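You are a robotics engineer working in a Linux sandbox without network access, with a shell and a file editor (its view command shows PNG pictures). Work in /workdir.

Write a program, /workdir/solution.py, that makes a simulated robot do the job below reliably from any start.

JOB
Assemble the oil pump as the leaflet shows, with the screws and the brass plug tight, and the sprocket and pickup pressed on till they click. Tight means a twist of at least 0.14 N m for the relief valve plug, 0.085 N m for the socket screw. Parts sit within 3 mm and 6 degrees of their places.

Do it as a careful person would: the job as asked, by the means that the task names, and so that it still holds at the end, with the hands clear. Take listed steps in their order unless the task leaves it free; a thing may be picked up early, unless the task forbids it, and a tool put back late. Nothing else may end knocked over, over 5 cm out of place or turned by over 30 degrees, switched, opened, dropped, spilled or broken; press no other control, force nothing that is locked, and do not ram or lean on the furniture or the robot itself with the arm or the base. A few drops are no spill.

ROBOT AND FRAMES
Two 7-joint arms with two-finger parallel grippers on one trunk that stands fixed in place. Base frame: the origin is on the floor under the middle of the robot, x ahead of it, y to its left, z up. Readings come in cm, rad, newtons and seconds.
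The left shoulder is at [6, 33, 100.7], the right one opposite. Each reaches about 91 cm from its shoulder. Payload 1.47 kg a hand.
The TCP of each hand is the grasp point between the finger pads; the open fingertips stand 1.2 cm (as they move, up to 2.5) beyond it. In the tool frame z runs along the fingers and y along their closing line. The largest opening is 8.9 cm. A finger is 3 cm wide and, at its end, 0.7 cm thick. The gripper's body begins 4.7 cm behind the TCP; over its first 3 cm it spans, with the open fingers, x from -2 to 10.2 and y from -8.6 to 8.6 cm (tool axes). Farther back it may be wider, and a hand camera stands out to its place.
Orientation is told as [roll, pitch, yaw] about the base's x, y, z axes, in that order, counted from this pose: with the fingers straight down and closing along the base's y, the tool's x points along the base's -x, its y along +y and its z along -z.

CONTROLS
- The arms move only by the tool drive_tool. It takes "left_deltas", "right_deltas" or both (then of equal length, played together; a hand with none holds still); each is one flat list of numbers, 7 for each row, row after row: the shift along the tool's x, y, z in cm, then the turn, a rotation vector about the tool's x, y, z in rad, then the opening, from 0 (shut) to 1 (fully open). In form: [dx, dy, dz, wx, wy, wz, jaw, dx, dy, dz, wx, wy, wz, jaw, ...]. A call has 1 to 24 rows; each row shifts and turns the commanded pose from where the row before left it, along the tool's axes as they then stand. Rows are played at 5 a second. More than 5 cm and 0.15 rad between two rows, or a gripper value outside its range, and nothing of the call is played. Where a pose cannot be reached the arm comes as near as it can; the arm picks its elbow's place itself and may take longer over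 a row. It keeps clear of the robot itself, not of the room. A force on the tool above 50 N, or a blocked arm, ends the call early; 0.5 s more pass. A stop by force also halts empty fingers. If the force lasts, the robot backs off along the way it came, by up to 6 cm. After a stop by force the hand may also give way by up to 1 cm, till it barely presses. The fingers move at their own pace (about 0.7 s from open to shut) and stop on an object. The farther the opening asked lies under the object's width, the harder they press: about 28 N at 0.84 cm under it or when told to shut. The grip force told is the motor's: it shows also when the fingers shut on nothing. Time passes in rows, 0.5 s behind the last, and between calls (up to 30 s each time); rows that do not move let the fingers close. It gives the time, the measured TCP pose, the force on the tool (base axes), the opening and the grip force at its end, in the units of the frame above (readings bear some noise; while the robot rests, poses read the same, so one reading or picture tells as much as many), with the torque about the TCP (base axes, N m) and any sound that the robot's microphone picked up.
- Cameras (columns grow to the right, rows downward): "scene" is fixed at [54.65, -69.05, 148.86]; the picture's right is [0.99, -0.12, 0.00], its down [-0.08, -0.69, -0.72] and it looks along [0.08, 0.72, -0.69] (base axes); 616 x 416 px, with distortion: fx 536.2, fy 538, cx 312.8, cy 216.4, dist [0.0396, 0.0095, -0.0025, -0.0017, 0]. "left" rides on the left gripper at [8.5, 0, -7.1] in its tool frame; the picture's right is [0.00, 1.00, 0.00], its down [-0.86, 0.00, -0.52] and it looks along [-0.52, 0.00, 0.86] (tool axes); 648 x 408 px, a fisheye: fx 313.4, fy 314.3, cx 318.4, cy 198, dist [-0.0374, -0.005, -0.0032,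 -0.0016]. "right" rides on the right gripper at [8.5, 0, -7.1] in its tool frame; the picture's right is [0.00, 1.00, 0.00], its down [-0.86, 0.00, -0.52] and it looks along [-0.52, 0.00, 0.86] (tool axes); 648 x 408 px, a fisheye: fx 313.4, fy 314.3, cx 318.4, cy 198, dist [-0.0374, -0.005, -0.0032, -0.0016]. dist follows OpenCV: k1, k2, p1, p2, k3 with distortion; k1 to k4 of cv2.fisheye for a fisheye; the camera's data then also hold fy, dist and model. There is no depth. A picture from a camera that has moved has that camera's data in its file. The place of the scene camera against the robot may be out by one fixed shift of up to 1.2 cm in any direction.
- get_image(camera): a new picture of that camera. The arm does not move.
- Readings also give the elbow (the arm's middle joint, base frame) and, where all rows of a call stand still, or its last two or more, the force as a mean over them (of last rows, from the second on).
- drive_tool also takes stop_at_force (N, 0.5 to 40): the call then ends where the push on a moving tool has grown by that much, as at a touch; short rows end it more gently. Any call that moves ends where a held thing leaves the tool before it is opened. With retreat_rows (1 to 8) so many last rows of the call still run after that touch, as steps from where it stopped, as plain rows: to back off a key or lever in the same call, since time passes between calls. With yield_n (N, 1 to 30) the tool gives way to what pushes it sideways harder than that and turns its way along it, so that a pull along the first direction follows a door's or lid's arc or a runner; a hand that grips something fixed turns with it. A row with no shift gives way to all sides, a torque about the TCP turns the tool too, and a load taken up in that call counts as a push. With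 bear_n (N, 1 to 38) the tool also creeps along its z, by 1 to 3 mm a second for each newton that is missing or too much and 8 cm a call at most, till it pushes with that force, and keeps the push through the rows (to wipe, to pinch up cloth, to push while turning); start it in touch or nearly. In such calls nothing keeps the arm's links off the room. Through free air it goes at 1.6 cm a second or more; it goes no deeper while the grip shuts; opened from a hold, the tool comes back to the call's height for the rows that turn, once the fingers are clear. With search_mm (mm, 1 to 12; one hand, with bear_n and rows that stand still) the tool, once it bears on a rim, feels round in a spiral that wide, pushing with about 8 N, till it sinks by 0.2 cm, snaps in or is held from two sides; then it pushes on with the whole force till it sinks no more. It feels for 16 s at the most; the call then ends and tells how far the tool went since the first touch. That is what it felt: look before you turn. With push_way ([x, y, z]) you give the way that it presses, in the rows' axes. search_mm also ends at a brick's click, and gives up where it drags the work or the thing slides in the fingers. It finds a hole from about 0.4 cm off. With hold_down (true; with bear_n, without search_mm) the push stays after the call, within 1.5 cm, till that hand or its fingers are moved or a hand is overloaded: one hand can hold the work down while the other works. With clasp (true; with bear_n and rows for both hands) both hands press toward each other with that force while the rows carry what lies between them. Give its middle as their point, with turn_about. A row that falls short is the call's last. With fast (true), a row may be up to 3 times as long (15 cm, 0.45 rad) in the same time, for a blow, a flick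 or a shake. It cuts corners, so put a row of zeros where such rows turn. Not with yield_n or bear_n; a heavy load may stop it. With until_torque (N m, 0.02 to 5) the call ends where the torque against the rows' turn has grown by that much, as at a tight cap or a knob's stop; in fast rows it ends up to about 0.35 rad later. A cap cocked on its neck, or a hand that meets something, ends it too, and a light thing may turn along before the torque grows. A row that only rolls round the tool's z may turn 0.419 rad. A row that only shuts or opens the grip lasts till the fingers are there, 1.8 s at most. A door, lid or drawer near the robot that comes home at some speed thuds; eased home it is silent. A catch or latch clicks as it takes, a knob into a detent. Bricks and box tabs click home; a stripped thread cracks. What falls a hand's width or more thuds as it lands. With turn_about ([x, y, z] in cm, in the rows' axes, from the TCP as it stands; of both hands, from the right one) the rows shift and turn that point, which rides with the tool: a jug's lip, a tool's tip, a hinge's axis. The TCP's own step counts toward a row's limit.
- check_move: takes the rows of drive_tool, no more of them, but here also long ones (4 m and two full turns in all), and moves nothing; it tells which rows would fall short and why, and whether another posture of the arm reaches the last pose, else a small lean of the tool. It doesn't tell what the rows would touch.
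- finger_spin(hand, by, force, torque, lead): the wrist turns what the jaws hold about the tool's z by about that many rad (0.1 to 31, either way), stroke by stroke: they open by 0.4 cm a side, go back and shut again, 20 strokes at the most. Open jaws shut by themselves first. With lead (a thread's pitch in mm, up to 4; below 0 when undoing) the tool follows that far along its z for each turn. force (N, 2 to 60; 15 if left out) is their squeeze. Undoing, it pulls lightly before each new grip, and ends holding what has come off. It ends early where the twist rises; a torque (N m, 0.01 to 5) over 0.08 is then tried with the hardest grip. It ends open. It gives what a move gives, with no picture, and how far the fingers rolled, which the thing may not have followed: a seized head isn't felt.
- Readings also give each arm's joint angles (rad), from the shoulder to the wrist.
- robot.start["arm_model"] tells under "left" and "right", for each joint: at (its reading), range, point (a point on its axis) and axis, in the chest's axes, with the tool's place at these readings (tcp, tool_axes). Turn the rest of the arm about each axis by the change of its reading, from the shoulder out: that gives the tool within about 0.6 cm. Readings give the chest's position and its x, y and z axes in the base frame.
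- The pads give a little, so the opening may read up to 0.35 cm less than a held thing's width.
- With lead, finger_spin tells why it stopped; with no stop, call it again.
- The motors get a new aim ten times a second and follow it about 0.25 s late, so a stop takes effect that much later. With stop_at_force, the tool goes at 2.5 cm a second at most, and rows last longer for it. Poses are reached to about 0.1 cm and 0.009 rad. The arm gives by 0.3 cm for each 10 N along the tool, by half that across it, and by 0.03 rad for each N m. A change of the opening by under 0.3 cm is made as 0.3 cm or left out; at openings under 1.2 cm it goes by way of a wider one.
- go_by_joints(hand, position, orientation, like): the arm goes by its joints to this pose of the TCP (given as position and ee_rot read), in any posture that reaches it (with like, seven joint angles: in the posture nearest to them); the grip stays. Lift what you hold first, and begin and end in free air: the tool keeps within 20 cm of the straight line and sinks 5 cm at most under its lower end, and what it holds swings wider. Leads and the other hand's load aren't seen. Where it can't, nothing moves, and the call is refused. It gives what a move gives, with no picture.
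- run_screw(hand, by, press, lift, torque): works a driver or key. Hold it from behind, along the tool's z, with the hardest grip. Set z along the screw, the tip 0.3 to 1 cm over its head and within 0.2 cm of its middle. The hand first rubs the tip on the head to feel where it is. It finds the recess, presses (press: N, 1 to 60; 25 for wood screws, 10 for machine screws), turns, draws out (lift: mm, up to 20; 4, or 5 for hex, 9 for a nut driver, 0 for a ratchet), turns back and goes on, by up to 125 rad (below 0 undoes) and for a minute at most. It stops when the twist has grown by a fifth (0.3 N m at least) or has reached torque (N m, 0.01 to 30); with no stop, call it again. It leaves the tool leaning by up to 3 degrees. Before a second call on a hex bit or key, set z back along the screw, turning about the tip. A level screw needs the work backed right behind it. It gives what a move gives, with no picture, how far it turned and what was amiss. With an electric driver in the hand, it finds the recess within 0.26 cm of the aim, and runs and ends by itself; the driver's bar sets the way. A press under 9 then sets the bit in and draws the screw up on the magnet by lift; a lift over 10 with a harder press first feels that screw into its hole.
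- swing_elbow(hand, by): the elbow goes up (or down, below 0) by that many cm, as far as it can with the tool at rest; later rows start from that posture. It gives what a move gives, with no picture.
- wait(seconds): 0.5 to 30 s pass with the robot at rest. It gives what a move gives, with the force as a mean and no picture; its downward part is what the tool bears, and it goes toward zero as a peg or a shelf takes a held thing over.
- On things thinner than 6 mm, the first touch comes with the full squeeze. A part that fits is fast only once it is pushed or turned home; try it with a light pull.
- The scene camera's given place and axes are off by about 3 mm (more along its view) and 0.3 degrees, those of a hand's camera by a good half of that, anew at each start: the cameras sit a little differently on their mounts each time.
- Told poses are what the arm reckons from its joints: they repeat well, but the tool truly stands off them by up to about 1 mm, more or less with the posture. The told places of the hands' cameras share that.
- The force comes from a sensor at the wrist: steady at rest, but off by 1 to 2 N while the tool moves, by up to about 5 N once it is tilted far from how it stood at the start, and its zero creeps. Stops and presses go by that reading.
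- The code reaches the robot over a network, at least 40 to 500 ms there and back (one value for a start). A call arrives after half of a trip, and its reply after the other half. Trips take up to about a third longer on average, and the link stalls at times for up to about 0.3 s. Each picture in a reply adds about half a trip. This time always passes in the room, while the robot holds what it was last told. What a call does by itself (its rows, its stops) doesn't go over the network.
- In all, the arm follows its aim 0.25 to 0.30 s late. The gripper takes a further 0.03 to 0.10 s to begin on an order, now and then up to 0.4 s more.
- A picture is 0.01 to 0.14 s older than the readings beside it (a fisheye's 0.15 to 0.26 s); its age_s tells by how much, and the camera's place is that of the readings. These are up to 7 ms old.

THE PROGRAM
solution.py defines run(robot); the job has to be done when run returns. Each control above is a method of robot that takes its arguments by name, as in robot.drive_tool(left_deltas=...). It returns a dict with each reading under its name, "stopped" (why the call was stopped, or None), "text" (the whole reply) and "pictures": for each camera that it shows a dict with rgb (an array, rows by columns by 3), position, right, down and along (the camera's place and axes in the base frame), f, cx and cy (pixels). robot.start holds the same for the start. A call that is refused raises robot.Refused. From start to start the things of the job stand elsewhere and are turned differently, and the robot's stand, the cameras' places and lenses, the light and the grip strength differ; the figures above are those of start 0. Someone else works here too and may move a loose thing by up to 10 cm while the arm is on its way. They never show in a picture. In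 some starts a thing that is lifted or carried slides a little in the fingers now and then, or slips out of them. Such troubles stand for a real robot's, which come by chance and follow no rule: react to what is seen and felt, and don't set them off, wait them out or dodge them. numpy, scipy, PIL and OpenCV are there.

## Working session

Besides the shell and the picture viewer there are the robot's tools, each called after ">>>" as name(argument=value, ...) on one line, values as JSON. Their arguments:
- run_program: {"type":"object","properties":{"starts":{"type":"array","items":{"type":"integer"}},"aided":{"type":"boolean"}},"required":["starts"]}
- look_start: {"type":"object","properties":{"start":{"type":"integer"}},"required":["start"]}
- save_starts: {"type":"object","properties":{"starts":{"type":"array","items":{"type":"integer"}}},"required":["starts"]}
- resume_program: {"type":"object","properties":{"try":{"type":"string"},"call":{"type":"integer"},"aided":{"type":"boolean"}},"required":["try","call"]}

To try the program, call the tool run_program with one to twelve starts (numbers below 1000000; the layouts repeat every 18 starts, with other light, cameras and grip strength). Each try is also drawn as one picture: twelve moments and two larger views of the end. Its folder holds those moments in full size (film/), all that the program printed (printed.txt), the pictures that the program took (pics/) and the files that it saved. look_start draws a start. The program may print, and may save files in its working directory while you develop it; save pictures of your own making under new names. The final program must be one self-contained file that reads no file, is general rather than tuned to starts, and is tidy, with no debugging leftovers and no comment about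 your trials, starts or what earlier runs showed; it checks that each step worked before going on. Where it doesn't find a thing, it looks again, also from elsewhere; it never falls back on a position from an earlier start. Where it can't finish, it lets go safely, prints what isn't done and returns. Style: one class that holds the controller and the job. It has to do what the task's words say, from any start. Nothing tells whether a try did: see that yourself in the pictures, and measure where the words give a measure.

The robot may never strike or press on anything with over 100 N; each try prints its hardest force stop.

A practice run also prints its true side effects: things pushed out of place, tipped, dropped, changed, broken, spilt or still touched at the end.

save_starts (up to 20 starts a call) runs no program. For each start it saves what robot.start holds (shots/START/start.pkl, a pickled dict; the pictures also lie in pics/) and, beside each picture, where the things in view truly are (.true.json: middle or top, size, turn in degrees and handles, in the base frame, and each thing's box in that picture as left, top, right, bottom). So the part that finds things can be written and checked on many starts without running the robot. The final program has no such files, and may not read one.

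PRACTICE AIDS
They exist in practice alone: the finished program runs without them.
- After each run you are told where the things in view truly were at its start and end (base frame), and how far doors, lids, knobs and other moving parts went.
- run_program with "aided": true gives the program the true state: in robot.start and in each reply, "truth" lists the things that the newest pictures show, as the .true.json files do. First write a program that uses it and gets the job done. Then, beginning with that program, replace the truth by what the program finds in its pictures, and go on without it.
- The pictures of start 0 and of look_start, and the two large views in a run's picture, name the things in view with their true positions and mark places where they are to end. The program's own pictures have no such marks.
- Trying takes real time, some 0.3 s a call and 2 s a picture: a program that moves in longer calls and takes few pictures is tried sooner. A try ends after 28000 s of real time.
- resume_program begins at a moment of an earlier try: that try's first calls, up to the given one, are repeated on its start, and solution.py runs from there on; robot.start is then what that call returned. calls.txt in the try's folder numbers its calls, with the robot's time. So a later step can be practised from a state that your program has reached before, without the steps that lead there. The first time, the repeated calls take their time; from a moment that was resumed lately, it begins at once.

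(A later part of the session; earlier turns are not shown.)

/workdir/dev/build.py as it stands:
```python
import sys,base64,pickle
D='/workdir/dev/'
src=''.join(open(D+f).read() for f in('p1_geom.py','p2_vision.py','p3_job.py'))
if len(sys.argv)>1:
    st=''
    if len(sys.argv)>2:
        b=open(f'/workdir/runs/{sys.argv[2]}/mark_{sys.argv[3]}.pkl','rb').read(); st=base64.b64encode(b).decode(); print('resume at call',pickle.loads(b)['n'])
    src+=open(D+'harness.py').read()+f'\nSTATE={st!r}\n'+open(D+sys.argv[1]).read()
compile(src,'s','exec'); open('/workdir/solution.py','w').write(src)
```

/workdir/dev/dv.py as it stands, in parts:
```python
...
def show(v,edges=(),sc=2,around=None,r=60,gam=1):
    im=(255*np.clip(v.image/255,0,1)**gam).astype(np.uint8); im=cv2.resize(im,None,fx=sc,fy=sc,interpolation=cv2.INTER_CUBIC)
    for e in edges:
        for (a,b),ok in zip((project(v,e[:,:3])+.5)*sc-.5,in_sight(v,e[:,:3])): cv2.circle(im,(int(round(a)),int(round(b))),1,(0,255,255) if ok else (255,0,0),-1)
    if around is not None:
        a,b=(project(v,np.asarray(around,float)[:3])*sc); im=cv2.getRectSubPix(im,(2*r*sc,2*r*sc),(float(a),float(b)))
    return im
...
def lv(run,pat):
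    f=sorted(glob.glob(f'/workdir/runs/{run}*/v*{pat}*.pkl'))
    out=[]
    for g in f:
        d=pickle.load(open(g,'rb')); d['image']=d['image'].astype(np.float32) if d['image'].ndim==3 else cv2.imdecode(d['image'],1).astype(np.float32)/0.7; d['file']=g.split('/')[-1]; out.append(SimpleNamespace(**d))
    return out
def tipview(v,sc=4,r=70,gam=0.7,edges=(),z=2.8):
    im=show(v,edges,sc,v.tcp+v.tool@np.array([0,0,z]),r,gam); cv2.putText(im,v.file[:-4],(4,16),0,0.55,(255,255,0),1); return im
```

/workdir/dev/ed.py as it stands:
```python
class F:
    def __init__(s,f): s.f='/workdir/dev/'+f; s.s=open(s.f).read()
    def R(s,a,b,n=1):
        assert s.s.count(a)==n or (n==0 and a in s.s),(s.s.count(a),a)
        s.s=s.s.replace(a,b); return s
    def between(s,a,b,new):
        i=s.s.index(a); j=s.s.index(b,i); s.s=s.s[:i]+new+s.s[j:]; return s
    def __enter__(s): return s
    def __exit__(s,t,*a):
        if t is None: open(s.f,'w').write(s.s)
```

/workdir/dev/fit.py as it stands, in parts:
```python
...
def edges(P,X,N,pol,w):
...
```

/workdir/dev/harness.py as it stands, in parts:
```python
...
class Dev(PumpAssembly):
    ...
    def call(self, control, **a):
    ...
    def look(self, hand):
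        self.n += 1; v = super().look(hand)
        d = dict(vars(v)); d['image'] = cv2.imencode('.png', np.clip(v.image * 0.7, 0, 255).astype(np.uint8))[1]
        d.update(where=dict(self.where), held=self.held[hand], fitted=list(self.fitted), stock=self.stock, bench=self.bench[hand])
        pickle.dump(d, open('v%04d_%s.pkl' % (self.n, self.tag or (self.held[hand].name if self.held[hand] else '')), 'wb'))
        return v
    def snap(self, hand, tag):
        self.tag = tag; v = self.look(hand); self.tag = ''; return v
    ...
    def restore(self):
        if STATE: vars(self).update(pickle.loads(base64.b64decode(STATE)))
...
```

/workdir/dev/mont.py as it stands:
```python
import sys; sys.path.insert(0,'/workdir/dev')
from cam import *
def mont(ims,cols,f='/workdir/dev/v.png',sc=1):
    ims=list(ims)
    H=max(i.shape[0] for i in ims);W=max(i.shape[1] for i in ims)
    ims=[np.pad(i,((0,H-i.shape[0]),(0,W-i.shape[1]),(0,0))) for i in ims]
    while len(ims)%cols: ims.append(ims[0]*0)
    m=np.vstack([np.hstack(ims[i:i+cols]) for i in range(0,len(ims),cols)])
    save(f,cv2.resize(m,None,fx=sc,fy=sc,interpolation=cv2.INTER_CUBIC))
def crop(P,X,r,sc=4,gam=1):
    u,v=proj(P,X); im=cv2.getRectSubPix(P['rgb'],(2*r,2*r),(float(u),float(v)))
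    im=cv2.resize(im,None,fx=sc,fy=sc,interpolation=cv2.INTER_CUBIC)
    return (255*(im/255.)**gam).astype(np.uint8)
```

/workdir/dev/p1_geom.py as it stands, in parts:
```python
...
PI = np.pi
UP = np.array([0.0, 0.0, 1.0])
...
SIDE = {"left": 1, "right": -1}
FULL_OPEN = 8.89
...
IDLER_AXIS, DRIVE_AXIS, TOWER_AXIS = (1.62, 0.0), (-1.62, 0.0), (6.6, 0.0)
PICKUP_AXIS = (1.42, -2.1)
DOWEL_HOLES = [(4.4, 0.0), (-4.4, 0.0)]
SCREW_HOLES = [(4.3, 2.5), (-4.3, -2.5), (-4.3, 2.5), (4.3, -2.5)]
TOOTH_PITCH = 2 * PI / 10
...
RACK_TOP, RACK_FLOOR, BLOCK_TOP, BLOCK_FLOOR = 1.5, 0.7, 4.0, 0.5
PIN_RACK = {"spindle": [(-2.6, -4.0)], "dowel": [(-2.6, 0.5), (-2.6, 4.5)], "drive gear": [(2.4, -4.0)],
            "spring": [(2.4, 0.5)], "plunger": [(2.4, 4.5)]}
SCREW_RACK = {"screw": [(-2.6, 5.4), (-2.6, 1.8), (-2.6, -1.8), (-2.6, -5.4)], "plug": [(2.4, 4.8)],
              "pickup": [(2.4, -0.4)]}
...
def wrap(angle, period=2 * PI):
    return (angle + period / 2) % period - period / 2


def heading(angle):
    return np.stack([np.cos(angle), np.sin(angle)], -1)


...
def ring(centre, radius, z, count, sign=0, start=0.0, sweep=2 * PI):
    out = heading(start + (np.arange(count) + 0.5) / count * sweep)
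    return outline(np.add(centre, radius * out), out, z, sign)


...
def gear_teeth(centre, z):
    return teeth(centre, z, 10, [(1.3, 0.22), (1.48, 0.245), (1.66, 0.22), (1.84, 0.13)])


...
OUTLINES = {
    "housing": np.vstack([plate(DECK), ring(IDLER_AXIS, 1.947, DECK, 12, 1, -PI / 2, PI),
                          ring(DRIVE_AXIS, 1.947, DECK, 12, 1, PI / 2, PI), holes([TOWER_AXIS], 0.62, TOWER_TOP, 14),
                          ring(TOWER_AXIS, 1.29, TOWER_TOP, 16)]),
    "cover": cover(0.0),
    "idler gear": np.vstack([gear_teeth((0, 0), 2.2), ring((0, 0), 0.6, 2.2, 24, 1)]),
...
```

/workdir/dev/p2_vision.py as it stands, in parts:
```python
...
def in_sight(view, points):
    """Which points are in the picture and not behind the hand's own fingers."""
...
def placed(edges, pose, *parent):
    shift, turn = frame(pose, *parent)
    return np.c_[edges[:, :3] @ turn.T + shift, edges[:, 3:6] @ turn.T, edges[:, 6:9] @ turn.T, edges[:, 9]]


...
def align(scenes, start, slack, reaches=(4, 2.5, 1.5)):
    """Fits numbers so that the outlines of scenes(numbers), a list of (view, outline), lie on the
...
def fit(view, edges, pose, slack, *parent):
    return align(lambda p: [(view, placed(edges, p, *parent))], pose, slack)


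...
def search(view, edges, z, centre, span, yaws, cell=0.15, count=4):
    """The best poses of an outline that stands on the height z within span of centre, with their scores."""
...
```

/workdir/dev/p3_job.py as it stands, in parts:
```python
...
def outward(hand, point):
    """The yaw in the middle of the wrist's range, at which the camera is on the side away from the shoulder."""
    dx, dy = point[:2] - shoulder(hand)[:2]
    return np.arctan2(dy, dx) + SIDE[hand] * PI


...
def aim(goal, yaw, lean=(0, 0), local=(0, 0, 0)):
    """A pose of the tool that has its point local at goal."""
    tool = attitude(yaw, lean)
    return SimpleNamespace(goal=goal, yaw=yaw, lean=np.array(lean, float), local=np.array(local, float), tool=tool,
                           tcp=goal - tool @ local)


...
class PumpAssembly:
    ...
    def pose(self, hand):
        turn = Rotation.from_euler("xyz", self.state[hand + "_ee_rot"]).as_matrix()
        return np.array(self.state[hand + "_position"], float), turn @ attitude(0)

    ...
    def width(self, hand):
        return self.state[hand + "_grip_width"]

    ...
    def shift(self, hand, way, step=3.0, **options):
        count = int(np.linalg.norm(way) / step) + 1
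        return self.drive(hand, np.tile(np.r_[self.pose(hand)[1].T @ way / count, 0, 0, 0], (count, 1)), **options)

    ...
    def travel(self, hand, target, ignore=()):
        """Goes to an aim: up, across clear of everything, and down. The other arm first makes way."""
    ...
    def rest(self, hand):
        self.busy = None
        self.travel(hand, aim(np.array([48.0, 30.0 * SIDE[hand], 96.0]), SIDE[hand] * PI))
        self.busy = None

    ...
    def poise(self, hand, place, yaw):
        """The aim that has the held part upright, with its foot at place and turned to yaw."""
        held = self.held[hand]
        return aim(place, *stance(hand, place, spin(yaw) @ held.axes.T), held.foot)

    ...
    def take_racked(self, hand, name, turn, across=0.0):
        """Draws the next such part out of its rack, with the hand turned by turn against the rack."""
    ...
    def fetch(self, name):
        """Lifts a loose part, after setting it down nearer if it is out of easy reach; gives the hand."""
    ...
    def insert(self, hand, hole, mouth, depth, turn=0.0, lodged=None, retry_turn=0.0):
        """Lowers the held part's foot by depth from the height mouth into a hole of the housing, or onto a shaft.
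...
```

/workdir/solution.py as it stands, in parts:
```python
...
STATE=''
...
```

View /workdir/dev/v.png

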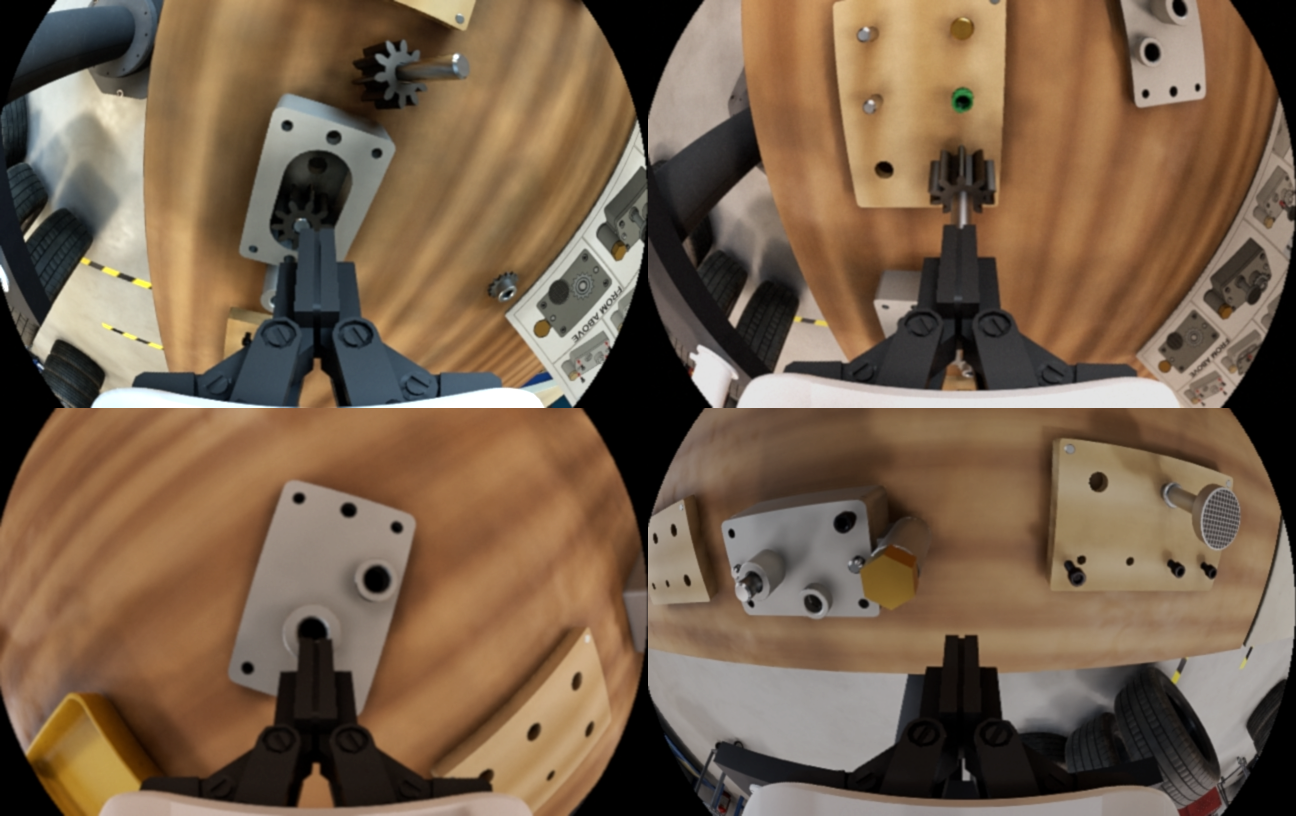

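View /workdir/runs/026_start114/film.png

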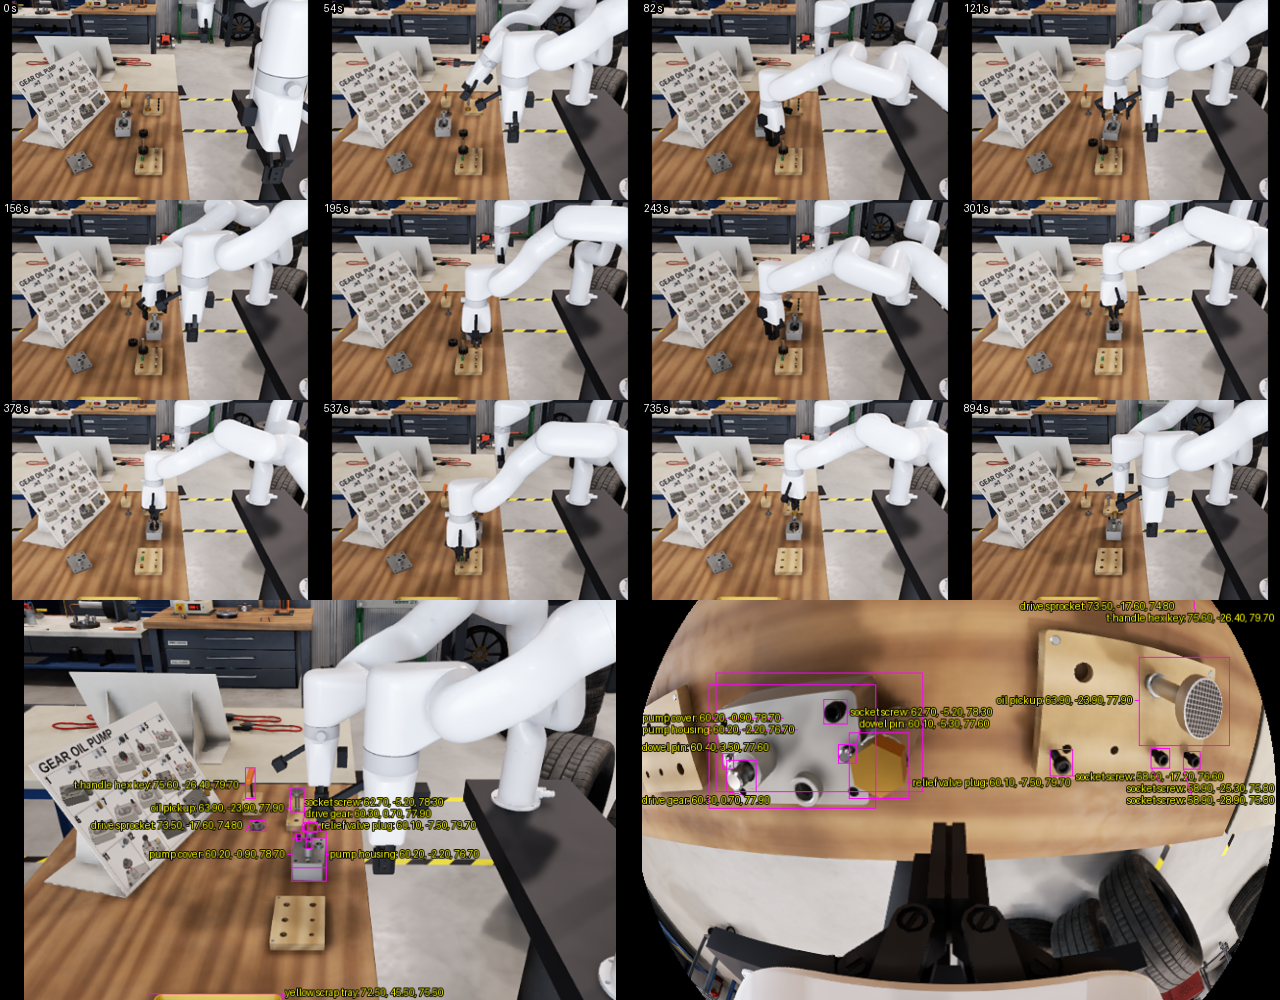

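```bash
cd /workdir/runs && for s in 109 111 113; do echo "== $s"; sed -n '/tighten the screws/,$p' 026_start$s/log.txt | sed 's/drive_tool stopped in row/row/; s/(right hand): //; s/ *stroke/ S/' | cut -c1-100 | awk '/ S /{printf "%s",$0; next}{print}' | cut -c1-420 | head -42; done
```

```text
== 109
## tighten the screws
    match[571] key block 1.0 [ 75.53 -26.56  74.01   0.  ] 1.00 1.33
   grip right key 1.61 [ 0.44 -0.23  0.51] [-0.06 -0.02 10.65]
      true[579 911s] key [0.19 0.06 0.03] tilt 2 w 1.61 F 28.2
    match[584] housing 1.0 [59.83 -1.12 73.86 -1.61] 0.78 1.00
      [585 924s] row 15 touch 
   key [-0.06 -0.02 10.65] [ 0.04  0.17 10.68]
    match[592] housing 1.0 [59.86 -1.14 73.85 -1.61] 0.78 1.10
 S [4.23 2.37 4.99] S [4.5  2.26 5.36] S [4.09 2.33 5.27] S [4.68 2.57 4.65] S [3.86 2.09 4.66] S [4.5  2.39 0.58] S [4.42 2.51 0.45] S [4.56 2.43 0.7 ] S [4.44 2.61 0.7 ] S [4.37 2.5  0.72] S [4.38 2.54 0.7 ] S [4.26 2.59 0.7 ] S [4.35 2.5  0.71] S [4.4  2.65 0.7 ] S [4.25 2.57 0.68] S [4.26 2.49 0.72] S [4.29 2.65 0.69] S [4.22 2.48 0.69] S [4.44 2.59 0.7 ] S [4.21 2.59 0.68] S [4.26 2.48 0.69] S [4.37 2.74 0.69][(
FAIL tighten the screws: a screw does not get tight (call 707)
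== 111
## tighten the screws
    match[572] key block 1.0 [ 75.52 -25.38  74.14  -0.  ] 0.74 1.03
    match[575] key block 1.0 [ 75.54 -25.22  74.1    0.  ] 0.74 1.01
   grip right key 1.6 [-0.37 -0.63  0.91] [-0.01 -0.03 10.54]
    match[588] housing 1.0 [59.63 -1.02 74.01 -1.54] 0.81 1.03
      [589 904s] row 15 touch 
   key [-0.01 -0.03 10.54] [-0.01 -0.03 10.5 ]
    match[595] housing 1.0 [59.6  -1.04 73.99 -1.54] 0.78 1.10
      [598 919s] row 18 the torque grew by the amount asked 
 S [4.97 2.7  4.14]      MOVED[602 930s] pump housing [59.6 -2.3 76.7] [59.5 -0.5 76.7]
      MOVED[602 930s] idler gear [59.6 -2.6 76.3] [59.5 -0.7 76.3]
      MOVED[602 930s] pump cover [59.5 -0.9 78.7] [59.3  0.9 78.7]
      [602 930s] row 21 the torque grew by the amount asked 
 S [4.58 2.58 3.7 ]-0.02 0.01 0.02 0.02 0.02 0.02 0.02 0.02 0.02 0.02 0.02 0.03 0.02 0.03 0.02 0.02 0.03 0.03 0.03 0.02
 S [4.27 2.42 2.08] S [4.21 2.34 0.27] S [4.25 2.44 0.08] S [4.23 2.35 0.08] S [4.2  2.37 0.07] S [4.2  2.38 0.07] S [4.2  2.46 0.08] S [4.22 2.45 0.09] S [4.18 2.41 0.07] S [4.12 2.48 0.08] S [4.16 2.42 0.09] S [4.14 2.4  0.09] S [4.35 2.44 0.09] S [4.21 2.4  0.09] S [4.21 2.43 0.06] S [4.3  2.34 0.07] S [4.2  2.44 0.06] S [4.14 2.41 0.08] S [4.13 2.39 0.09] S [4.23 2.41 0.07][('run', 1263), ('tighten_screws', 1119)
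FAIL tighten the screws: a screw does not get tight (call 719)
== 113
## tighten the screws
    match[555] key block 1.0 [ 75.51 -26.51  74.05   0.  ] 0.98 1.32
   grip right key 1.6 [ 0.09 -0.09  0.2 ] [-0.04  0.   10.6 ]
    match[568] housing 1.0 [60.05 -1.36 73.97 -1.58] 0.83 1.04
      [569 891s] row 10 touch 
   key [-0.04  0.   10.6 ] [-0.07  0.03 11.06]
    match[575] housing 1.0 [59.98 -1.4  73.95 -1.58] 0.79 1.12
 S [4.22 2.47 5.01] S [4.21 2.47 4.93] S [4.24 2.47 4.85] S [4.24 2.49 4.75] S [4.23 2.51 4.67] S [4.25 2.5  4.58] S [4.24 2.48 4.51]      [611 992s] row 20 the torque grew by the amount asked 
 S [4.28 2.51 4.43]-0.07 0.00 0.01 0.09 0.10 0.12 0.15 0.18    twist True 9 z 4.45
    match[625] housing 1.0 [60.04 -1.38 73.99 -1.58] 0.67 0.92
 S [-4.34 -2.54  4.94] S [-4.38 -2.51  4.82] S [-4.36 -2.56  4.75] S [-4.34 -2.53  4.66] S [-4.33 -2.53  4.58] S [-4.36 -2.52  4.49] S [-4.35 -2.55  4.41]      [661 1106s] row 16 the torque grew by the amount asked 
 S [-4.41 -2.42  4.73]      [665 1112s] row 7 the torque grew by the amount asked 
 S [-4.39 -2.61  4.72]      MOVED[672 1121s] pump housing [59.9 -2.7 76.7] [59.1 -3.4 76.7]
      [672 1121s] row 14 the torque grew by the amount asked 
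 S [-3.81 -2.36  4.71] S [-4.35 -2.35  5.09] S [-4.04 -2.7   5.1 ] S [-4.08 -2.03  5.09] S [-4.87 -2.95  4.11]      MOVED[712 1190s] pump housing [59.  -3.3 76.7] [57.1 -3.7 76.7]
      MOVED[712 1190s] idler gear [59.  -3.5 76.3] [57.  -3.9 76.3]
      MOVED[712 1190s] pump cover [59.2 -2.  78.7] [57.7 -2.5 78.7]
      [712 1190s] row 17 the torque grew by the amount asked 
 S [-4.18 -2.65  4.73]      [720 1201s] row 15 the torque grew by the amount asked 
 S [-4.5  -2.22  4.87] S [-4.16 -2.75  4.95]      [735 1229s] row 21 the torque grew by the amount asked 
 S [-3.49 -2.36  4.93] S [-4.46 -2.43  0.75] S [-4.43 -2.49  1.04] S [-4.24 -2.39  1.05] S [-4.24 -2.35  1.02][('run', 1263), ('tighten_screws', 1119), ('run_down', 1113)]
FAIL tighten the screws: a screw does not get tight (call 759)
```

```bash
cd /workdir/runs && cat > /tmp/st.py <<'E'
import re,sys,glob,collections,numpy as np
np.set_printoptions(precision=2,suppress=True,linewidth=170)
T=collections.defaultdict(list); L=collections.defaultdict(list); S=collections.defaultdict(list)
for f in sorted(glob.glob(f'/workdir/runs/{sys.argv[1]}*/log.txt')):
    for sec in open(f).read().split('## ')[1:]:
        title=sec.split('\n')[0]
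        m=re.findall(r'true\[.*?\] ([a-z ]+) \[(.*?)\] tilt (\d+)',sec)
        if m and title!='set up the housing': T[m[0][0]].append([*map(float,m[0][1].split()),int(m[0][2])])
        m=re.search(r'leave ([a-z ]+) \[(.*?)\]',sec)
        if m:
            pre=sec[:m.start()]; k=title if 'dowel' in title else m[1]
            L[k].append([*map(float,m[2].split())]); S[k].append('S'*pre.count('first touch') or 'p'*min(1,pre.count('press')) or '-')
for k,v in T.items(): print('true',k,len(v),np.mean(v,0),np.std(v,0))
for k,v in L.items(): print('leave',k,np.mean(v,0),np.std(v,0),' '.join(S[k]))
E
python3 /tmp/st.py 026; grep -h "cal \[" 026*/log.txt | cut -c1-100 | head -24
```

```text
true spindle 12 [0.01 0.07 0.07 2.83] [0.05 0.03 0.03 1.34]
true idler gear 12 [0.   0.03 0.02 0.  ] [0.05 0.06 0.06 0.  ]
true drive gear 12 [0.01 0.01 0.06 0.75] [0.06 0.04 0.09 0.43]
true dowel 14 [-0.07  0.03  0.08  2.79] [0.11 0.04 0.04 0.67]
true plunger 7 [-0.    0.09  0.03  4.71] [0.04 0.02 0.05 1.67]
true spring 7 [-0.15  0.02 -0.01  3.  ] [0.09 0.05 0.05 0.93]
true plug 7 [-0.05 -0.02 -0.06  0.43] [0.17 0.03 0.04 0.73]
true cover 7 [ 0.02 -0.01  0.01  0.  ] [0.05 0.04 0.05 0.  ]
true screw 22 [-0.04 -0.01 -0.02  1.32] [0.04 0.04 0.05 0.92]
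true sprocket 2 [-0.01 -0.01  0.01  0.  ] [0.08 0.01 0.04 0.  ]
true pickup 2 [-0.15 -0.04  0.    0.  ] [0.06 0.01 0.03 0.  ]
true key 1 [0.19 0.06 0.03 2.  ] [0. 0. 0. 0.]
leave spindle [-0.15  0.03  0.39] [0.09 0.12 0.07] S - p - p S S p p p p p
leave idler gear [-0.01  0.07  2.33] [0.04 0.15 0.09] - - - - - - - p p - - -
leave drive gear [-0.05 -0.    0.67] [0.09 0.06 0.27] - S p p p - p - S
leave fit the first dowel [0.03 0.15 2.75] [0.12 0.26 0.07] p p S p S p S
leave fit the second dowel [ 0.02 -0.04  2.68] [0.07 0.07 0.1 ] S p S S S S S
leave plunger [-0.07  0.03  4.38] [0.05 0.04 0.04] - p p p p - -
leave spring [-0.01  0.17  4.19] [0.07 0.15 0.06] p - S p p p S
leave cover [-0.09  0.07  3.43] [0.09 0.04 0.02] p p p p p -
leave screw [ 0.   -0.01  3.34] [0.03 0.03 0.07] - - - - - - - - - - - - - - - - - - - - -
leave sprocket [-0.07 -0.01  6.38] [0.09 0.06 0.02] p p
leave pickup [ 0.03 -0.01  3.83] [0.01 0.03 0.02] p p
   cal [60.25 -1.1  74.01 -1.59] [ 0.09  0.13 -0.11] [-0.14  0.03 -0.07]
   cal [60.23 -1.06 74.02 -1.58] [-0.05 -0.1   0.03] [-0.4   0.53 -0.66]
   cal [60.55 -0.97 73.97  4.68] [0.11 0.03 0.07] [-0.57 -0.16  0.24]
   cal [60.53 -0.8  74.14  4.68] [0.05 0.12 0.32] [0.08 0.11 0.28]
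   cal [60.35 -1.2  73.95 -1.57] [-0.07 -0.08  0.36] [-0.37  0.43 -0.37]
   cal [60.23 -1.27 74.   -1.58] [-0.12  0.16 -0.15] [0.04 0.37 0.3 ]
   cal [60.12 -1.16 73.88 -1.58] [-0.14  0.01 -0.27] [-0.17  0.55 -0.45]
   cal [60.1  -1.05 74.   -1.57] [ 0.06 -0.1  -0.04] [-0.37  0.3  -0.26]
   cal [59.89 -1.14 73.93 -1.56] [0.06 0.05 0.  ] [-0.03  0.35 -0.46]
   cal [59.96 -1.1  74.06 -1.57] [-0.12  0.02  0.53] [-0.07  0.06 -0.23]
   cal [60.03 -0.95 73.88 -1.58] [ 0.01  0.   -0.22] [-0.35 -0.11 -0.37]
   cal [59.96 -0.88 74.02 -1.59] [ 0.05  0.06 -0.  ] [ 0.14  0.31 -0.17]
   cal [60.28 -0.87 73.96 -1.58] [ 0.05 -0.02 -0.04] [-0.42 -0.03  0.61]
   cal [60.15 -0.89 74.03 -1.58] [ 0.08 -0.06 -0.1 ] [0.14 0.12 0.04]
   cal [60.07 -1.05 73.99 -1.57] [ 0.1  -0.1   0.31] [-0.14  0.18  0.4 ]
   cal [59.96 -1.04 74.01 -1.57] [0.02 0.09 0.35] [ 0.1   0.44 -0.66]
   cal [60.22 -0.99 73.97 -1.57] [-0.22  0.07 -0.11] [-0.29  0.35  0.04]
   cal [60.35 -1.08 74.06 -1.56] [ 0.16  0.12 -0.09] [-0.29  0.58 -0.52]
   cal [60.26 -1.36 73.99 -1.57] [-0.16  0.16  0.08] [ 0.01  0.47 -0.42]
   cal [60.17 -1.31 73.99 -1.57] [-0.23 -0.01  0.54] [-0.13 -0.17  0.22]
   cal [60.24 -0.92 73.98 -1.58] [ 0.24  0.05 -0.21] [-0.39 -0.11  0.75]
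   cal [60.3  -0.91 74.02 -1.58] [ 0.13 -0.1  -0.02] [-0.68 -0.03  0.1 ]
   cal [59.79 -0.91 73.91  4.79] [ 0.04 -0.1  -0.06] [-0.3   0.09 -0.04]
   cal [59.73 -0.92 74.03  4.79] [-0.02  0.21 -0.14] [-0.12  0.14 -0.49]
```

```bash
cd /workdir/dev && cat > /tmp/a.py <<'E'
exec(open('/workdir/dev/dv.py').read())
import collections
res=collections.defaultdict(list)
for s in (104,107,109,110,111,113,114):
    for v in lv('026_start%d'%s,''):
        if not v.file.endswith('_.pkl') or v.tcp[2]>90 or 'pin rack' not in v.where: continue
        for rack,lay in (('pin rack',PIN_RACK),('screw rack',SCREW_RACK)):
            p=v.where[rack]
            if np.linalg.norm((v.tcp-p[:3])[:2])>8 or v.held: continue
            p,sh=fit(v,OUTLINES[rack],p,[1,1,.2,.2])
            for name,spots in lay.items():
                for sp in spots:
                    if sp in v.stock[name]: continue
                    r={'dowel':.42,'screw':.28}.get(name,.63)
                    e=ring(sp,r,RACK_TOP,20,1)
                    x,sh=align(lambda x:[(v,placed(ring(np.add(sp,x[:2]),r+x[2],RACK_TOP,20,1),p))],[0,0,0],[.3,.3,.1])
                    if sh>0.7 and in_sight(v,placed(e,p)[:,:3]).all(): res[(rack,name,sp)].append(np.r_[x[:2],r+x[2]])
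for k,v in res.items(): print(k,len(v),np.mean(v,0),np.std(v,0))
ims=[]
for s in (104,109):
    for n in ('spindle','dowel','plunger','spring','screw','plug'):
        v=[v for v in lv('026_start%d'%s,'_'+n)][0]; ims.append(tipview(v,3,36,0.7,z=3.2))
mont(ims,6)
E
python3 /tmp/a.py
```

```text
('pin rack', 'spindle', (-2.6, -4.0)) 21 [ 0.103 -0.006  0.598] [0.005 0.072 0.012]
('pin rack', 'dowel', (-2.6, 0.5)) 14 [ 0.101 -0.042  0.401] [0.004 0.098 0.013]
('pin rack', 'dowel', (-2.6, 4.5)) 14 [ 0.102 -0.016  0.408] [0.003 0.058 0.01 ]
('pin rack', 'drive gear', (2.4, -4.0)) 14 [0.086 0.001 0.598] [0.005 0.057 0.011]
('pin rack', 'plunger', (2.4, 4.5)) 7 [ 0.087 -0.033  0.613] [0.003 0.075 0.007]
('screw rack', 'plug', (2.4, 4.8)) 18 [-0.009 -0.005  0.614] [0.013 0.005 0.007]
('screw rack', 'screw', (-2.6, 5.4)) 16 [0.002 0.004 0.291] [0.012 0.006 0.012]
('screw rack', 'screw', (-2.6, 1.8)) 8 [-0.014  0.01   0.269] [0.015 0.042 0.079]
('screw rack', 'screw', (-2.6, -1.8)) 5 [-0.004  0.011  0.297] [0.004 0.004 0.01 ]
```

View /workdir/dev/v.png

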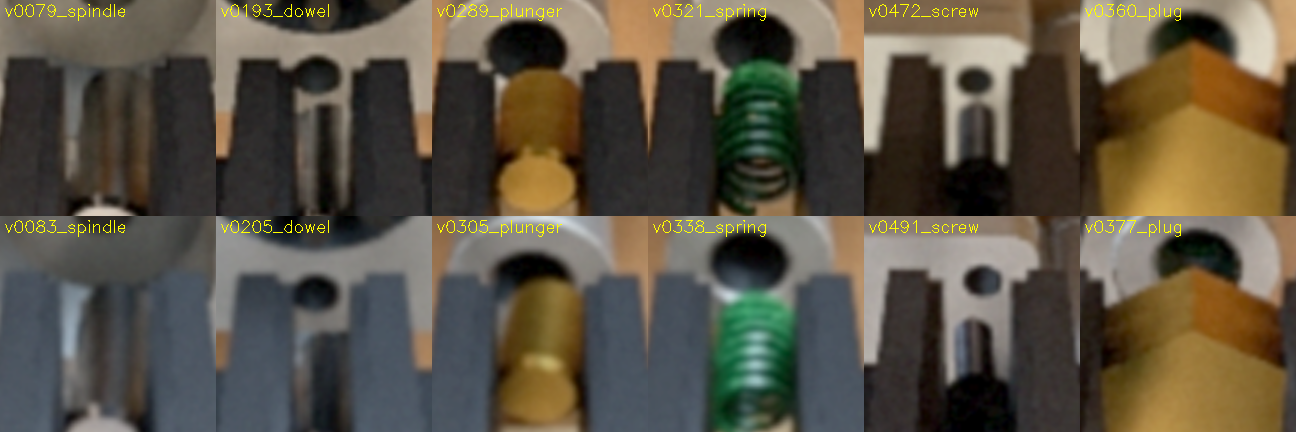

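```bash
cd /workdir/dev && cat > /tmp/a.py <<'E'
exec(open('/workdir/dev/dv.py').read())
ims=[]
for s in (106,115,108,104):
    vs=lv('026_start%d'%s,'_drive gear'); v=vs[1]; h=v.where['housing']; H=v.held
    o,ax=v.tcp+v.tool@H.foot,v.tool@H.axes
    print(s,v.file,'held yaw rel',np.degrees(wrap(np.arctan2(ax[1,0],ax[0,0])-h[3],TOOTH_PITCH)))
    ims.append(show(v,[placed(gear_teeth((0,0),3.0),np.zeros(4),(o,ax)),placed(OUTLINES['housing'],h)],3,o+ax[:,2]*2.2,52,0.6))
for s in (106,115,108,104):
    v=lv('026_start%d'%s,'_idler gear')[-1]; h=v.where['housing']; H=v.held
    o,ax=v.tcp+v.tool@H.foot,v.tool@H.axes
    print(s,v.file,'held yaw rel',np.degrees(wrap(np.arctan2(ax[1,0],ax[0,0])-h[3],TOOTH_PITCH)))
    ims.append(show(v,[placed(OUTLINES['idler gear'],np.zeros(4),(o,ax)),placed(OUTLINES['housing'],h)],3,o+ax[:,2]*1.2,52,0.6))
for s,p in ((111,'0572'),(111,'0575'),(109,'0571'),(113,'0555')):
    v=lv('026_start%d'%s,p)[0]; print(v.where['key block'])
    ims.append(show(v,[placed(OUTLINES['key block'],np.array([75.53,-26.5,74,0]))],1,[75.5,-26.5,80],156,0.8))
mont(ims,4)
E
python3 /tmp/a.py; grep "key block 20" ../runs/026_start111/log.txt
```

```text
106 v0180_drive gear.pkl held yaw rel 17.71158121367695
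115 v0149_drive gear.pkl held yaw rel 17.61046162764714
108 v0161_drive gear.pkl held yaw rel 17.854301567871506
104 v0163_drive gear.pkl held yaw rel -17.84352920552356
106 v0147_idler gear.pkl held yaw rel -0.15294673154415211
115 v0116_idler gear.pkl held yaw rel -0.3353197372052168
108 v0128_idler gear.pkl held yaw rel 0.030693586824389652
104 v0130_idler gear.pkl held yaw rel -0.2814730420546735
[ 75.268 -26.147  75.186  -0.001]
[ 75.519 -25.381  74.136  -0.   ]
[ 75.5   -26.443  74.299  -0.004]
[ 75.477 -26.362  74.972  -0.007]
    match[6] key block 20 [67.77  2.64 73.3   0.59] 0.68 0.86
    match[10] key block 20 [ 75.27 -26.15  75.19  -0.  ] 0.94 1.33
    match[13] key block 20 [67.62  2.35 75.5   2.16] 0.55 0.77
```

View /workdir/dev/v.png

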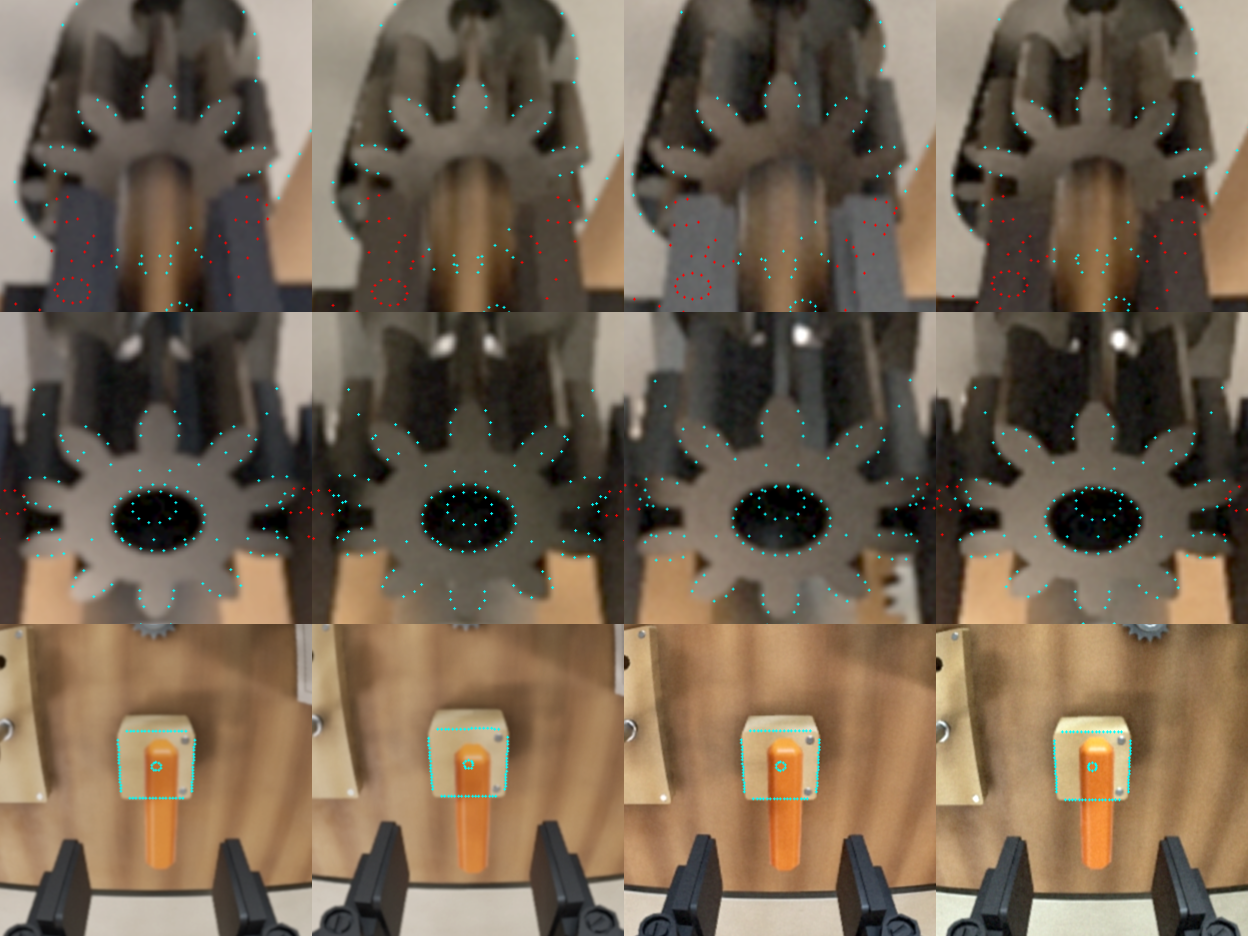

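```bash
cd /workdir/dev
cat > /tmp/e.py <<'E'
import sys; sys.path.insert(0,'/workdir/dev')
from ed import F
with F('p1_geom.py') as f:
    f.R('''PIN_RACK = {"spindle": [(-2.6, -4.0)], "dowel": [(-2.6, 0.5), (-2.6, 4.5)], "drive gear": [(2.4, -4.0)],
            "spring": [(2.4, 0.5)], "plunger": [(2.4, 4.5)]}''','''PIN_RACK = {"spindle": [(-2.5, -4.0)], "dowel": [(-2.5, 0.5), (-2.5, 4.5)], "drive gear": [(2.5, -4.0)],
            "spring": [(2.5, 0.5)], "plunger": [(2.5, 4.5)]}''')
with F('harness.py') as f:
    f.R("self.n += 1; v = super().look(hand)","""self.n += 1; robot = self.robot; got = {}
        class Tap:
            def __getattr__(s, k): return getattr(robot, k)
            def get_image(s, **a): got.update(robot.get_image(**a)); return got
        self.robot = Tap()
        try: v = super().look(hand)
        finally: self.robot = robot""")
    f.R("d.update(where=","d.update(truth=got.get('truth'), where=")
    f.R("> 0.22 or abs","> 0.17 or abs")
E
python3 /tmp/e.py; cat > e11.py <<'E'
class X(Dev):
    dropat=None
    def drive(self, hand, rows, **o):
        if self.dropat is None: return super().drive(hand, rows, **o)
        tcp,tool=self.pose(hand); flat=[i for i,r in enumerate(rows) if np.hypot(*r[:2])>0.5]
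        k=flat[int(self.dropat*len(flat))]; w=self.width(hand); self.dropat=None; self.held[hand]=None
        rows=rows[:k+3]; jaw=np.where(np.arange(len(rows))>=k-1,(w+0.45)/FULL_OPEN,0); self.opening[hand]=w+0.45
        self.call('drive_tool',**{hand+'_deltas':np.c_[rows,jaw][:24].ravel().tolist()}); raise RuntimeError('dropped')
def run(robot):
    j=X(robot); j.restore(); rng=np.random.default_rng(int(abs(j.where['housing'][0])*1000))
    todo=[('left','spindle',IDLER_AXIS,3.4,0),('left','dowel',DOWEL_HOLES[0],3.4,0),('left','dowel',DOWEL_HOLES[1],3.4,0),('left','plunger',TOWER_AXIS,5.3,0),('left','spring',TOWER_AXIS,5.3,0),
      ('right','plug',TOWER_AXIS,5.3,-PI/2)]+[('right','screw',h,4.2,-PI/2) for h in SCREW_HOLES]+[('right','pickup',PICKUP_AXIS,5.0,-PI/2),('left','drive gear',DRIVE_AXIS,3.4,0.3),('right','key',(1.2,2),4.2,0),
      (None,'idler gear',IDLER_AXIS,3.4,0),(None,'sprocket',DRIVE_AXIS,7.4,-PI/2),(None,'cover',(-9,0),7.3,0)]
    for hand,name,hole,z,turn in todo:
        try:
            if hand: j.take_racked(hand,name,{'plug':-2*PI/3,'screw':PI,'pickup':PI}.get(name,-PI/2))
            else: hand=j.fetch(name)
            H=j.where['housing']; j.dropat=rng.uniform(0.15,0.95); f=j.dropat
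            j.travel(hand,j.poise(hand,at(H,hole,z+1),H[3]+turn))
        except RuntimeError as e:
            if str(e)!='dropped': print('ERR',name,e); j.held={h:None for h in SIDE}; continue
        p=j.pose(hand)[0]; j.shift(hand,6*UP); j.opening[hand]=FULL_OPEN
        c=np.r_[p[:2],74.]
        for t in (-0.9,0.9):
            yaw=outward(hand,c)+t; j.travel(hand,aim(c+15*UP+3*np.append(heading(yaw),0),yaw,-0.3*heading(yaw))); j.snap(hand,'fell '+name)
        ts=[t for t in j.state.get('truth',[]) if t['name']==j.TN.get(name,name)]
        print('DROP',name,'%.2f'%f,p,[(t['centre'],t['tilt']) for t in sorted(ts,key=lambda t:np.linalg.norm(np.subtract(t['centre'],p)[:2]))[:2]])
    j.rest(j.busy)
_run=run
def run(robot):
    import sys; o=sys.stdout; sys.stdout=open('log.txt','w',buffering=1); _run(robot); sys.stdout=o
E
python3 build.py e11.py 026_start104 3
```

```text
resume at call 63
```

```bash
cd /workdir/dev && sed -i 's/j=X(robot); j.restore(); rng/j=X(robot); j.wake(); j.survey(); j.set_up(); rng/' e11.py && python3 - <<'E'
import sys; sys.path.insert(0,'/workdir/dev')
from ed import F
with F('harness.py') as f:
    f.R("        if STATE: vars(self).update(pickle.loads(base64.b64decode(STATE)))","""        if STATE:
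            new = self.stock; vars(self).update(pickle.loads(base64.b64decode(STATE)))
            self.stock = {k: v[len(v) - len(self.stock[k]):] for k, v in new.items()}""")
E
python3 build.py e11.py
```

```text
(no output)
```

>>> run_program(starts=[116,117,118], aided=true)

```text
start 116: the program ran to its end; ended at 660 s after 423 calls; force stops 0; side effects: none; picture: runs/027_start116/film.png
truly, at the start (base frame, cm): pump housing middle [67.2, 0.6, 76.7], turned -83.0 degrees; dowel pin middle [59.0, 23.0, 75.9], turned -90.0 degrees; dowel pin middle [59.0, 19.0, 75.9], turned -90.0 degrees; idler spindle middle [59.0, 14.5, 76.2], turned -90.0 degrees; idler gear middle [75.9, 9.4, 75.1], turned -83.0 degrees; drive gear middle [64.0, 14.5, 78.2], turned -90.0 degrees; relief plunger middle [64.0, 23.0, 75.6], turned -90.0 degrees; relief spring middle [64.0, 19.0, 75.8], turned -90.0 degrees; pump cover middle [72.3, 27.0, 75.3], turned -70.0 degrees; socket screw middle [58.9, -18.1, 75.8], turned -90.0 degrees; socket screw middle [58.9, -21.7, 75.8], turned -90.0 degrees; socket screw middle [58.9, -25.3, 75.8], turned -90.0 degrees; socket screw middle [58.9, -28.9, 75.8], turned -90.0 degrees; relief valve plug middle [63.9, -18.7, 75.8], turned -90.0 degrees; drive sprocket middle [79.4, -17.1, 74.8], turned -116.0 degrees; oil pickup middle [63.9, -23.9, 77.9], turned -90.0 degrees
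truly, at the end (base frame, cm): pump housing middle [60.2, -2.5, 76.7], turned -90.0 degrees; dowel pin middle [59.4, 16.2, 76.7], turned -89.0 degrees; dowel pin middle [60.1, -1.5, 75.6], turned 22.0 degrees; idler spindle middle [59.8, 12.6, 76.1], turned -176.0 degrees; idler gear middle [70.4, 8.1, 75.1], turned -51.0 degrees; drive gear middle [61.2, 16.1, 77.4], turned -166.0 degrees; relief plunger middle [60.6, 6.6, 74.6], turned 177.0 degrees; relief spring middle [53.0, 7.6, 74.6], turned -78.0 degrees; pump cover middle [72.0, 27.9, 75.3], turned -61.0 degrees; socket screw middle [61.8, -8.1, 74.4], turned 168.0 degrees; socket screw middle [58.8, -21.8, 75.8], turned -90.0 degrees; socket screw middle [62.5, -8.5, 74.4], turned 149.0 degrees; socket screw middle [58.5, -9.4, 74.4], turned -11.0 degrees; relief valve plug middle [63.9, -18.8, 75.8], turned -107.0 degrees; drive sprocket middle [71.0, -12.9, 75.7], turned -106.0 degrees; oil pickup middle [63.1, -26.2, 76.7], turned -25.0 degrees

start 117: the program ran to its end; ended at 608 s after 418 calls; force stops 0; side effects: none; picture: runs/027_start117/film.png
truly, at the start (base frame, cm): pump housing middle [71.9, -0.3, 76.7], turned -126.0 degrees; dowel pin middle [59.0, 23.0, 75.9], turned -90.0 degrees; dowel pin middle [59.0, 19.0, 75.9], turned -90.0 degrees; idler spindle middle [59.0, 14.5, 76.2], turned -90.0 degrees; idler gear middle [70.4, 12.8, 75.1], turned -75.0 degrees; drive gear middle [64.0, 14.5, 78.2], turned -90.0 degrees; relief plunger middle [64.0, 23.0, 75.6], turned -90.0 degrees; relief spring middle [64.0, 19.0, 75.8], turned -90.0 degrees; pump cover middle [78.5, 21.9, 75.3], turned -90.0 degrees; socket screw middle [58.9, -18.1, 75.8],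 turned -90.0 degrees; socket screw middle [58.9, -21.7, 75.8], turned -90.0 degrees; socket screw middle [58.9, -25.3, 75.8], turned -90.0 degrees; socket screw middle [58.9, -28.9, 75.8], turned -90.0 degrees; relief valve plug middle [63.9, -18.7, 75.8], turned -90.0 degrees; drive sprocket middle [66.1, -13.6, 74.8], turned -82.0 degrees; oil pickup middle [63.9, -23.9, 77.9], turned -90.0 degrees
truly, at the end (base frame, cm): pump housing middle [60.0, -2.3, 76.7], turned -90.0 degrees; dowel pin middle [59.1, 15.0, 75.9], turned -56.0 degrees; dowel pin middle [57.5, 8.3, 74.4], turned -77.0 degrees; idler spindle middle [60.1, 6.4, 74.6], turned 81.0 degrees; idler gear middle [66.1, 6.3, 75.1], turned -82.0 degrees; drive gear middle [69.0, 23.5, 75.6], turned -56.0 degrees; relief plunger middle [64.2, 14.5, 75.9], turned -89.0 degrees; relief spring middle [67.4, 10.4, 74.6], turned 61.0 degrees; pump cover middle [70.4, 17.0, 77.4], turned -97.0 degrees; socket screw middle [62.0, -9.1, 74.4], turned -35.0 degrees; socket screw middle [56.4, -8.0, 74.4], turned -118.0 degrees; socket screw middle [61.8, -19.6, 75.9], turned 159.0 degrees; socket screw middle [58.2, -13.8, 74.4], turned -35.0 degrees; relief valve plug middle [61.8, -12.8, 75.1], turned -113.0 degrees; drive sprocket middle [59.4, -1.5, 76.5], turned 173.0 degrees; oil pickup middle [62.8, -26.0, 76.7], turned -43.0 degrees

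start 118: the program ran to its end; ended at 648 s after 426 calls; force stops 0; side effects: none; picture: runs/027_start118/film.png
truly, at the start (base frame, cm): pump housing middle [64.6, -1.1, 76.7], turned -81.0 degrees; dowel pin middle [59.0, 23.0, 75.9], turned -90.0 degrees; dowel pin middle [59.0, 19.0, 75.9], turned -90.0 degrees; idler spindle middle [59.0, 14.5, 76.2], turned -90.0 degrees; idler gear middle [78.1, 12.8, 75.1], turned -76.0 degrees; drive gear middle [64.0, 14.5, 78.2], turned -90.0 degrees; relief plunger middle [64.0, 23.0, 75.6], turned -90.0 degrees; relief spring middle [64.0, 19.0, 75.8], turned -90.0 degrees; pump cover middle [71.5, 22.1, 75.3], turned -90.0 degrees; socket screw middle [58.9, -18.1, 75.8], turned -90.0 degrees; socket screw middle [58.9, -21.7, 75.8], turned -90.0 degrees; socket screw middle [58.9, -25.3, 75.8], turned -90.0 degrees; socket screw middle [58.9, -28.9, 75.8], turned -90.0 degrees; relief valve plug middle [63.9, -18.7, 75.8], turned -90.0 degrees; drive sprocket middle [77.0, -9.8, 74.8], turned -72.0 degrees; oil pickup middle [63.9, -23.9, 77.9], turned -90.0 degrees
truly, at the end (base frame, cm): pump housing middle [60.1, -2.4, 76.7], turned -90.0 degrees; dowel pin middle [57.4, 19.0, 75.9], turned -54.0 degrees; dowel pin middle [60.9, -2.0, 75.6], turned -137.0 degrees; idler spindle middle [57.7, 15.2, 76.1], turned -158.0 degrees; idler gear middle [66.8, 5.5, 75.1], turned -3.0 degrees; drive gear middle [59.3, 1.8, 77.9], turned -143.0 degrees; relief plunger middle [61.7, 3.3, 78.3], turned -68.0 degrees; relief spring middle [62.0, 10.4, 74.6], turned -7.0 degrees; pump cover middle [68.5, 16.7, 76.3], turned -98.0 degrees; socket screw middle [64.2, -8.9, 74.4], turned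 -145.0 degrees; socket screw middle [57.9, -12.3, 74.4], turned -140.0 degrees; socket screw middle [60.0, -15.5, 75.1], turned -164.0 degrees; socket screw middle [55.5, -25.7, 74.4], turned 169.0 degrees; relief valve plug middle [63.9, -18.8, 75.8], turned -89.0 degrees; drive sprocket middle [71.1, -11.8, 75.8], turned -36.0 degrees; oil pickup middle [55.9, -32.1, 75.2], turned 93.0 degrees
```

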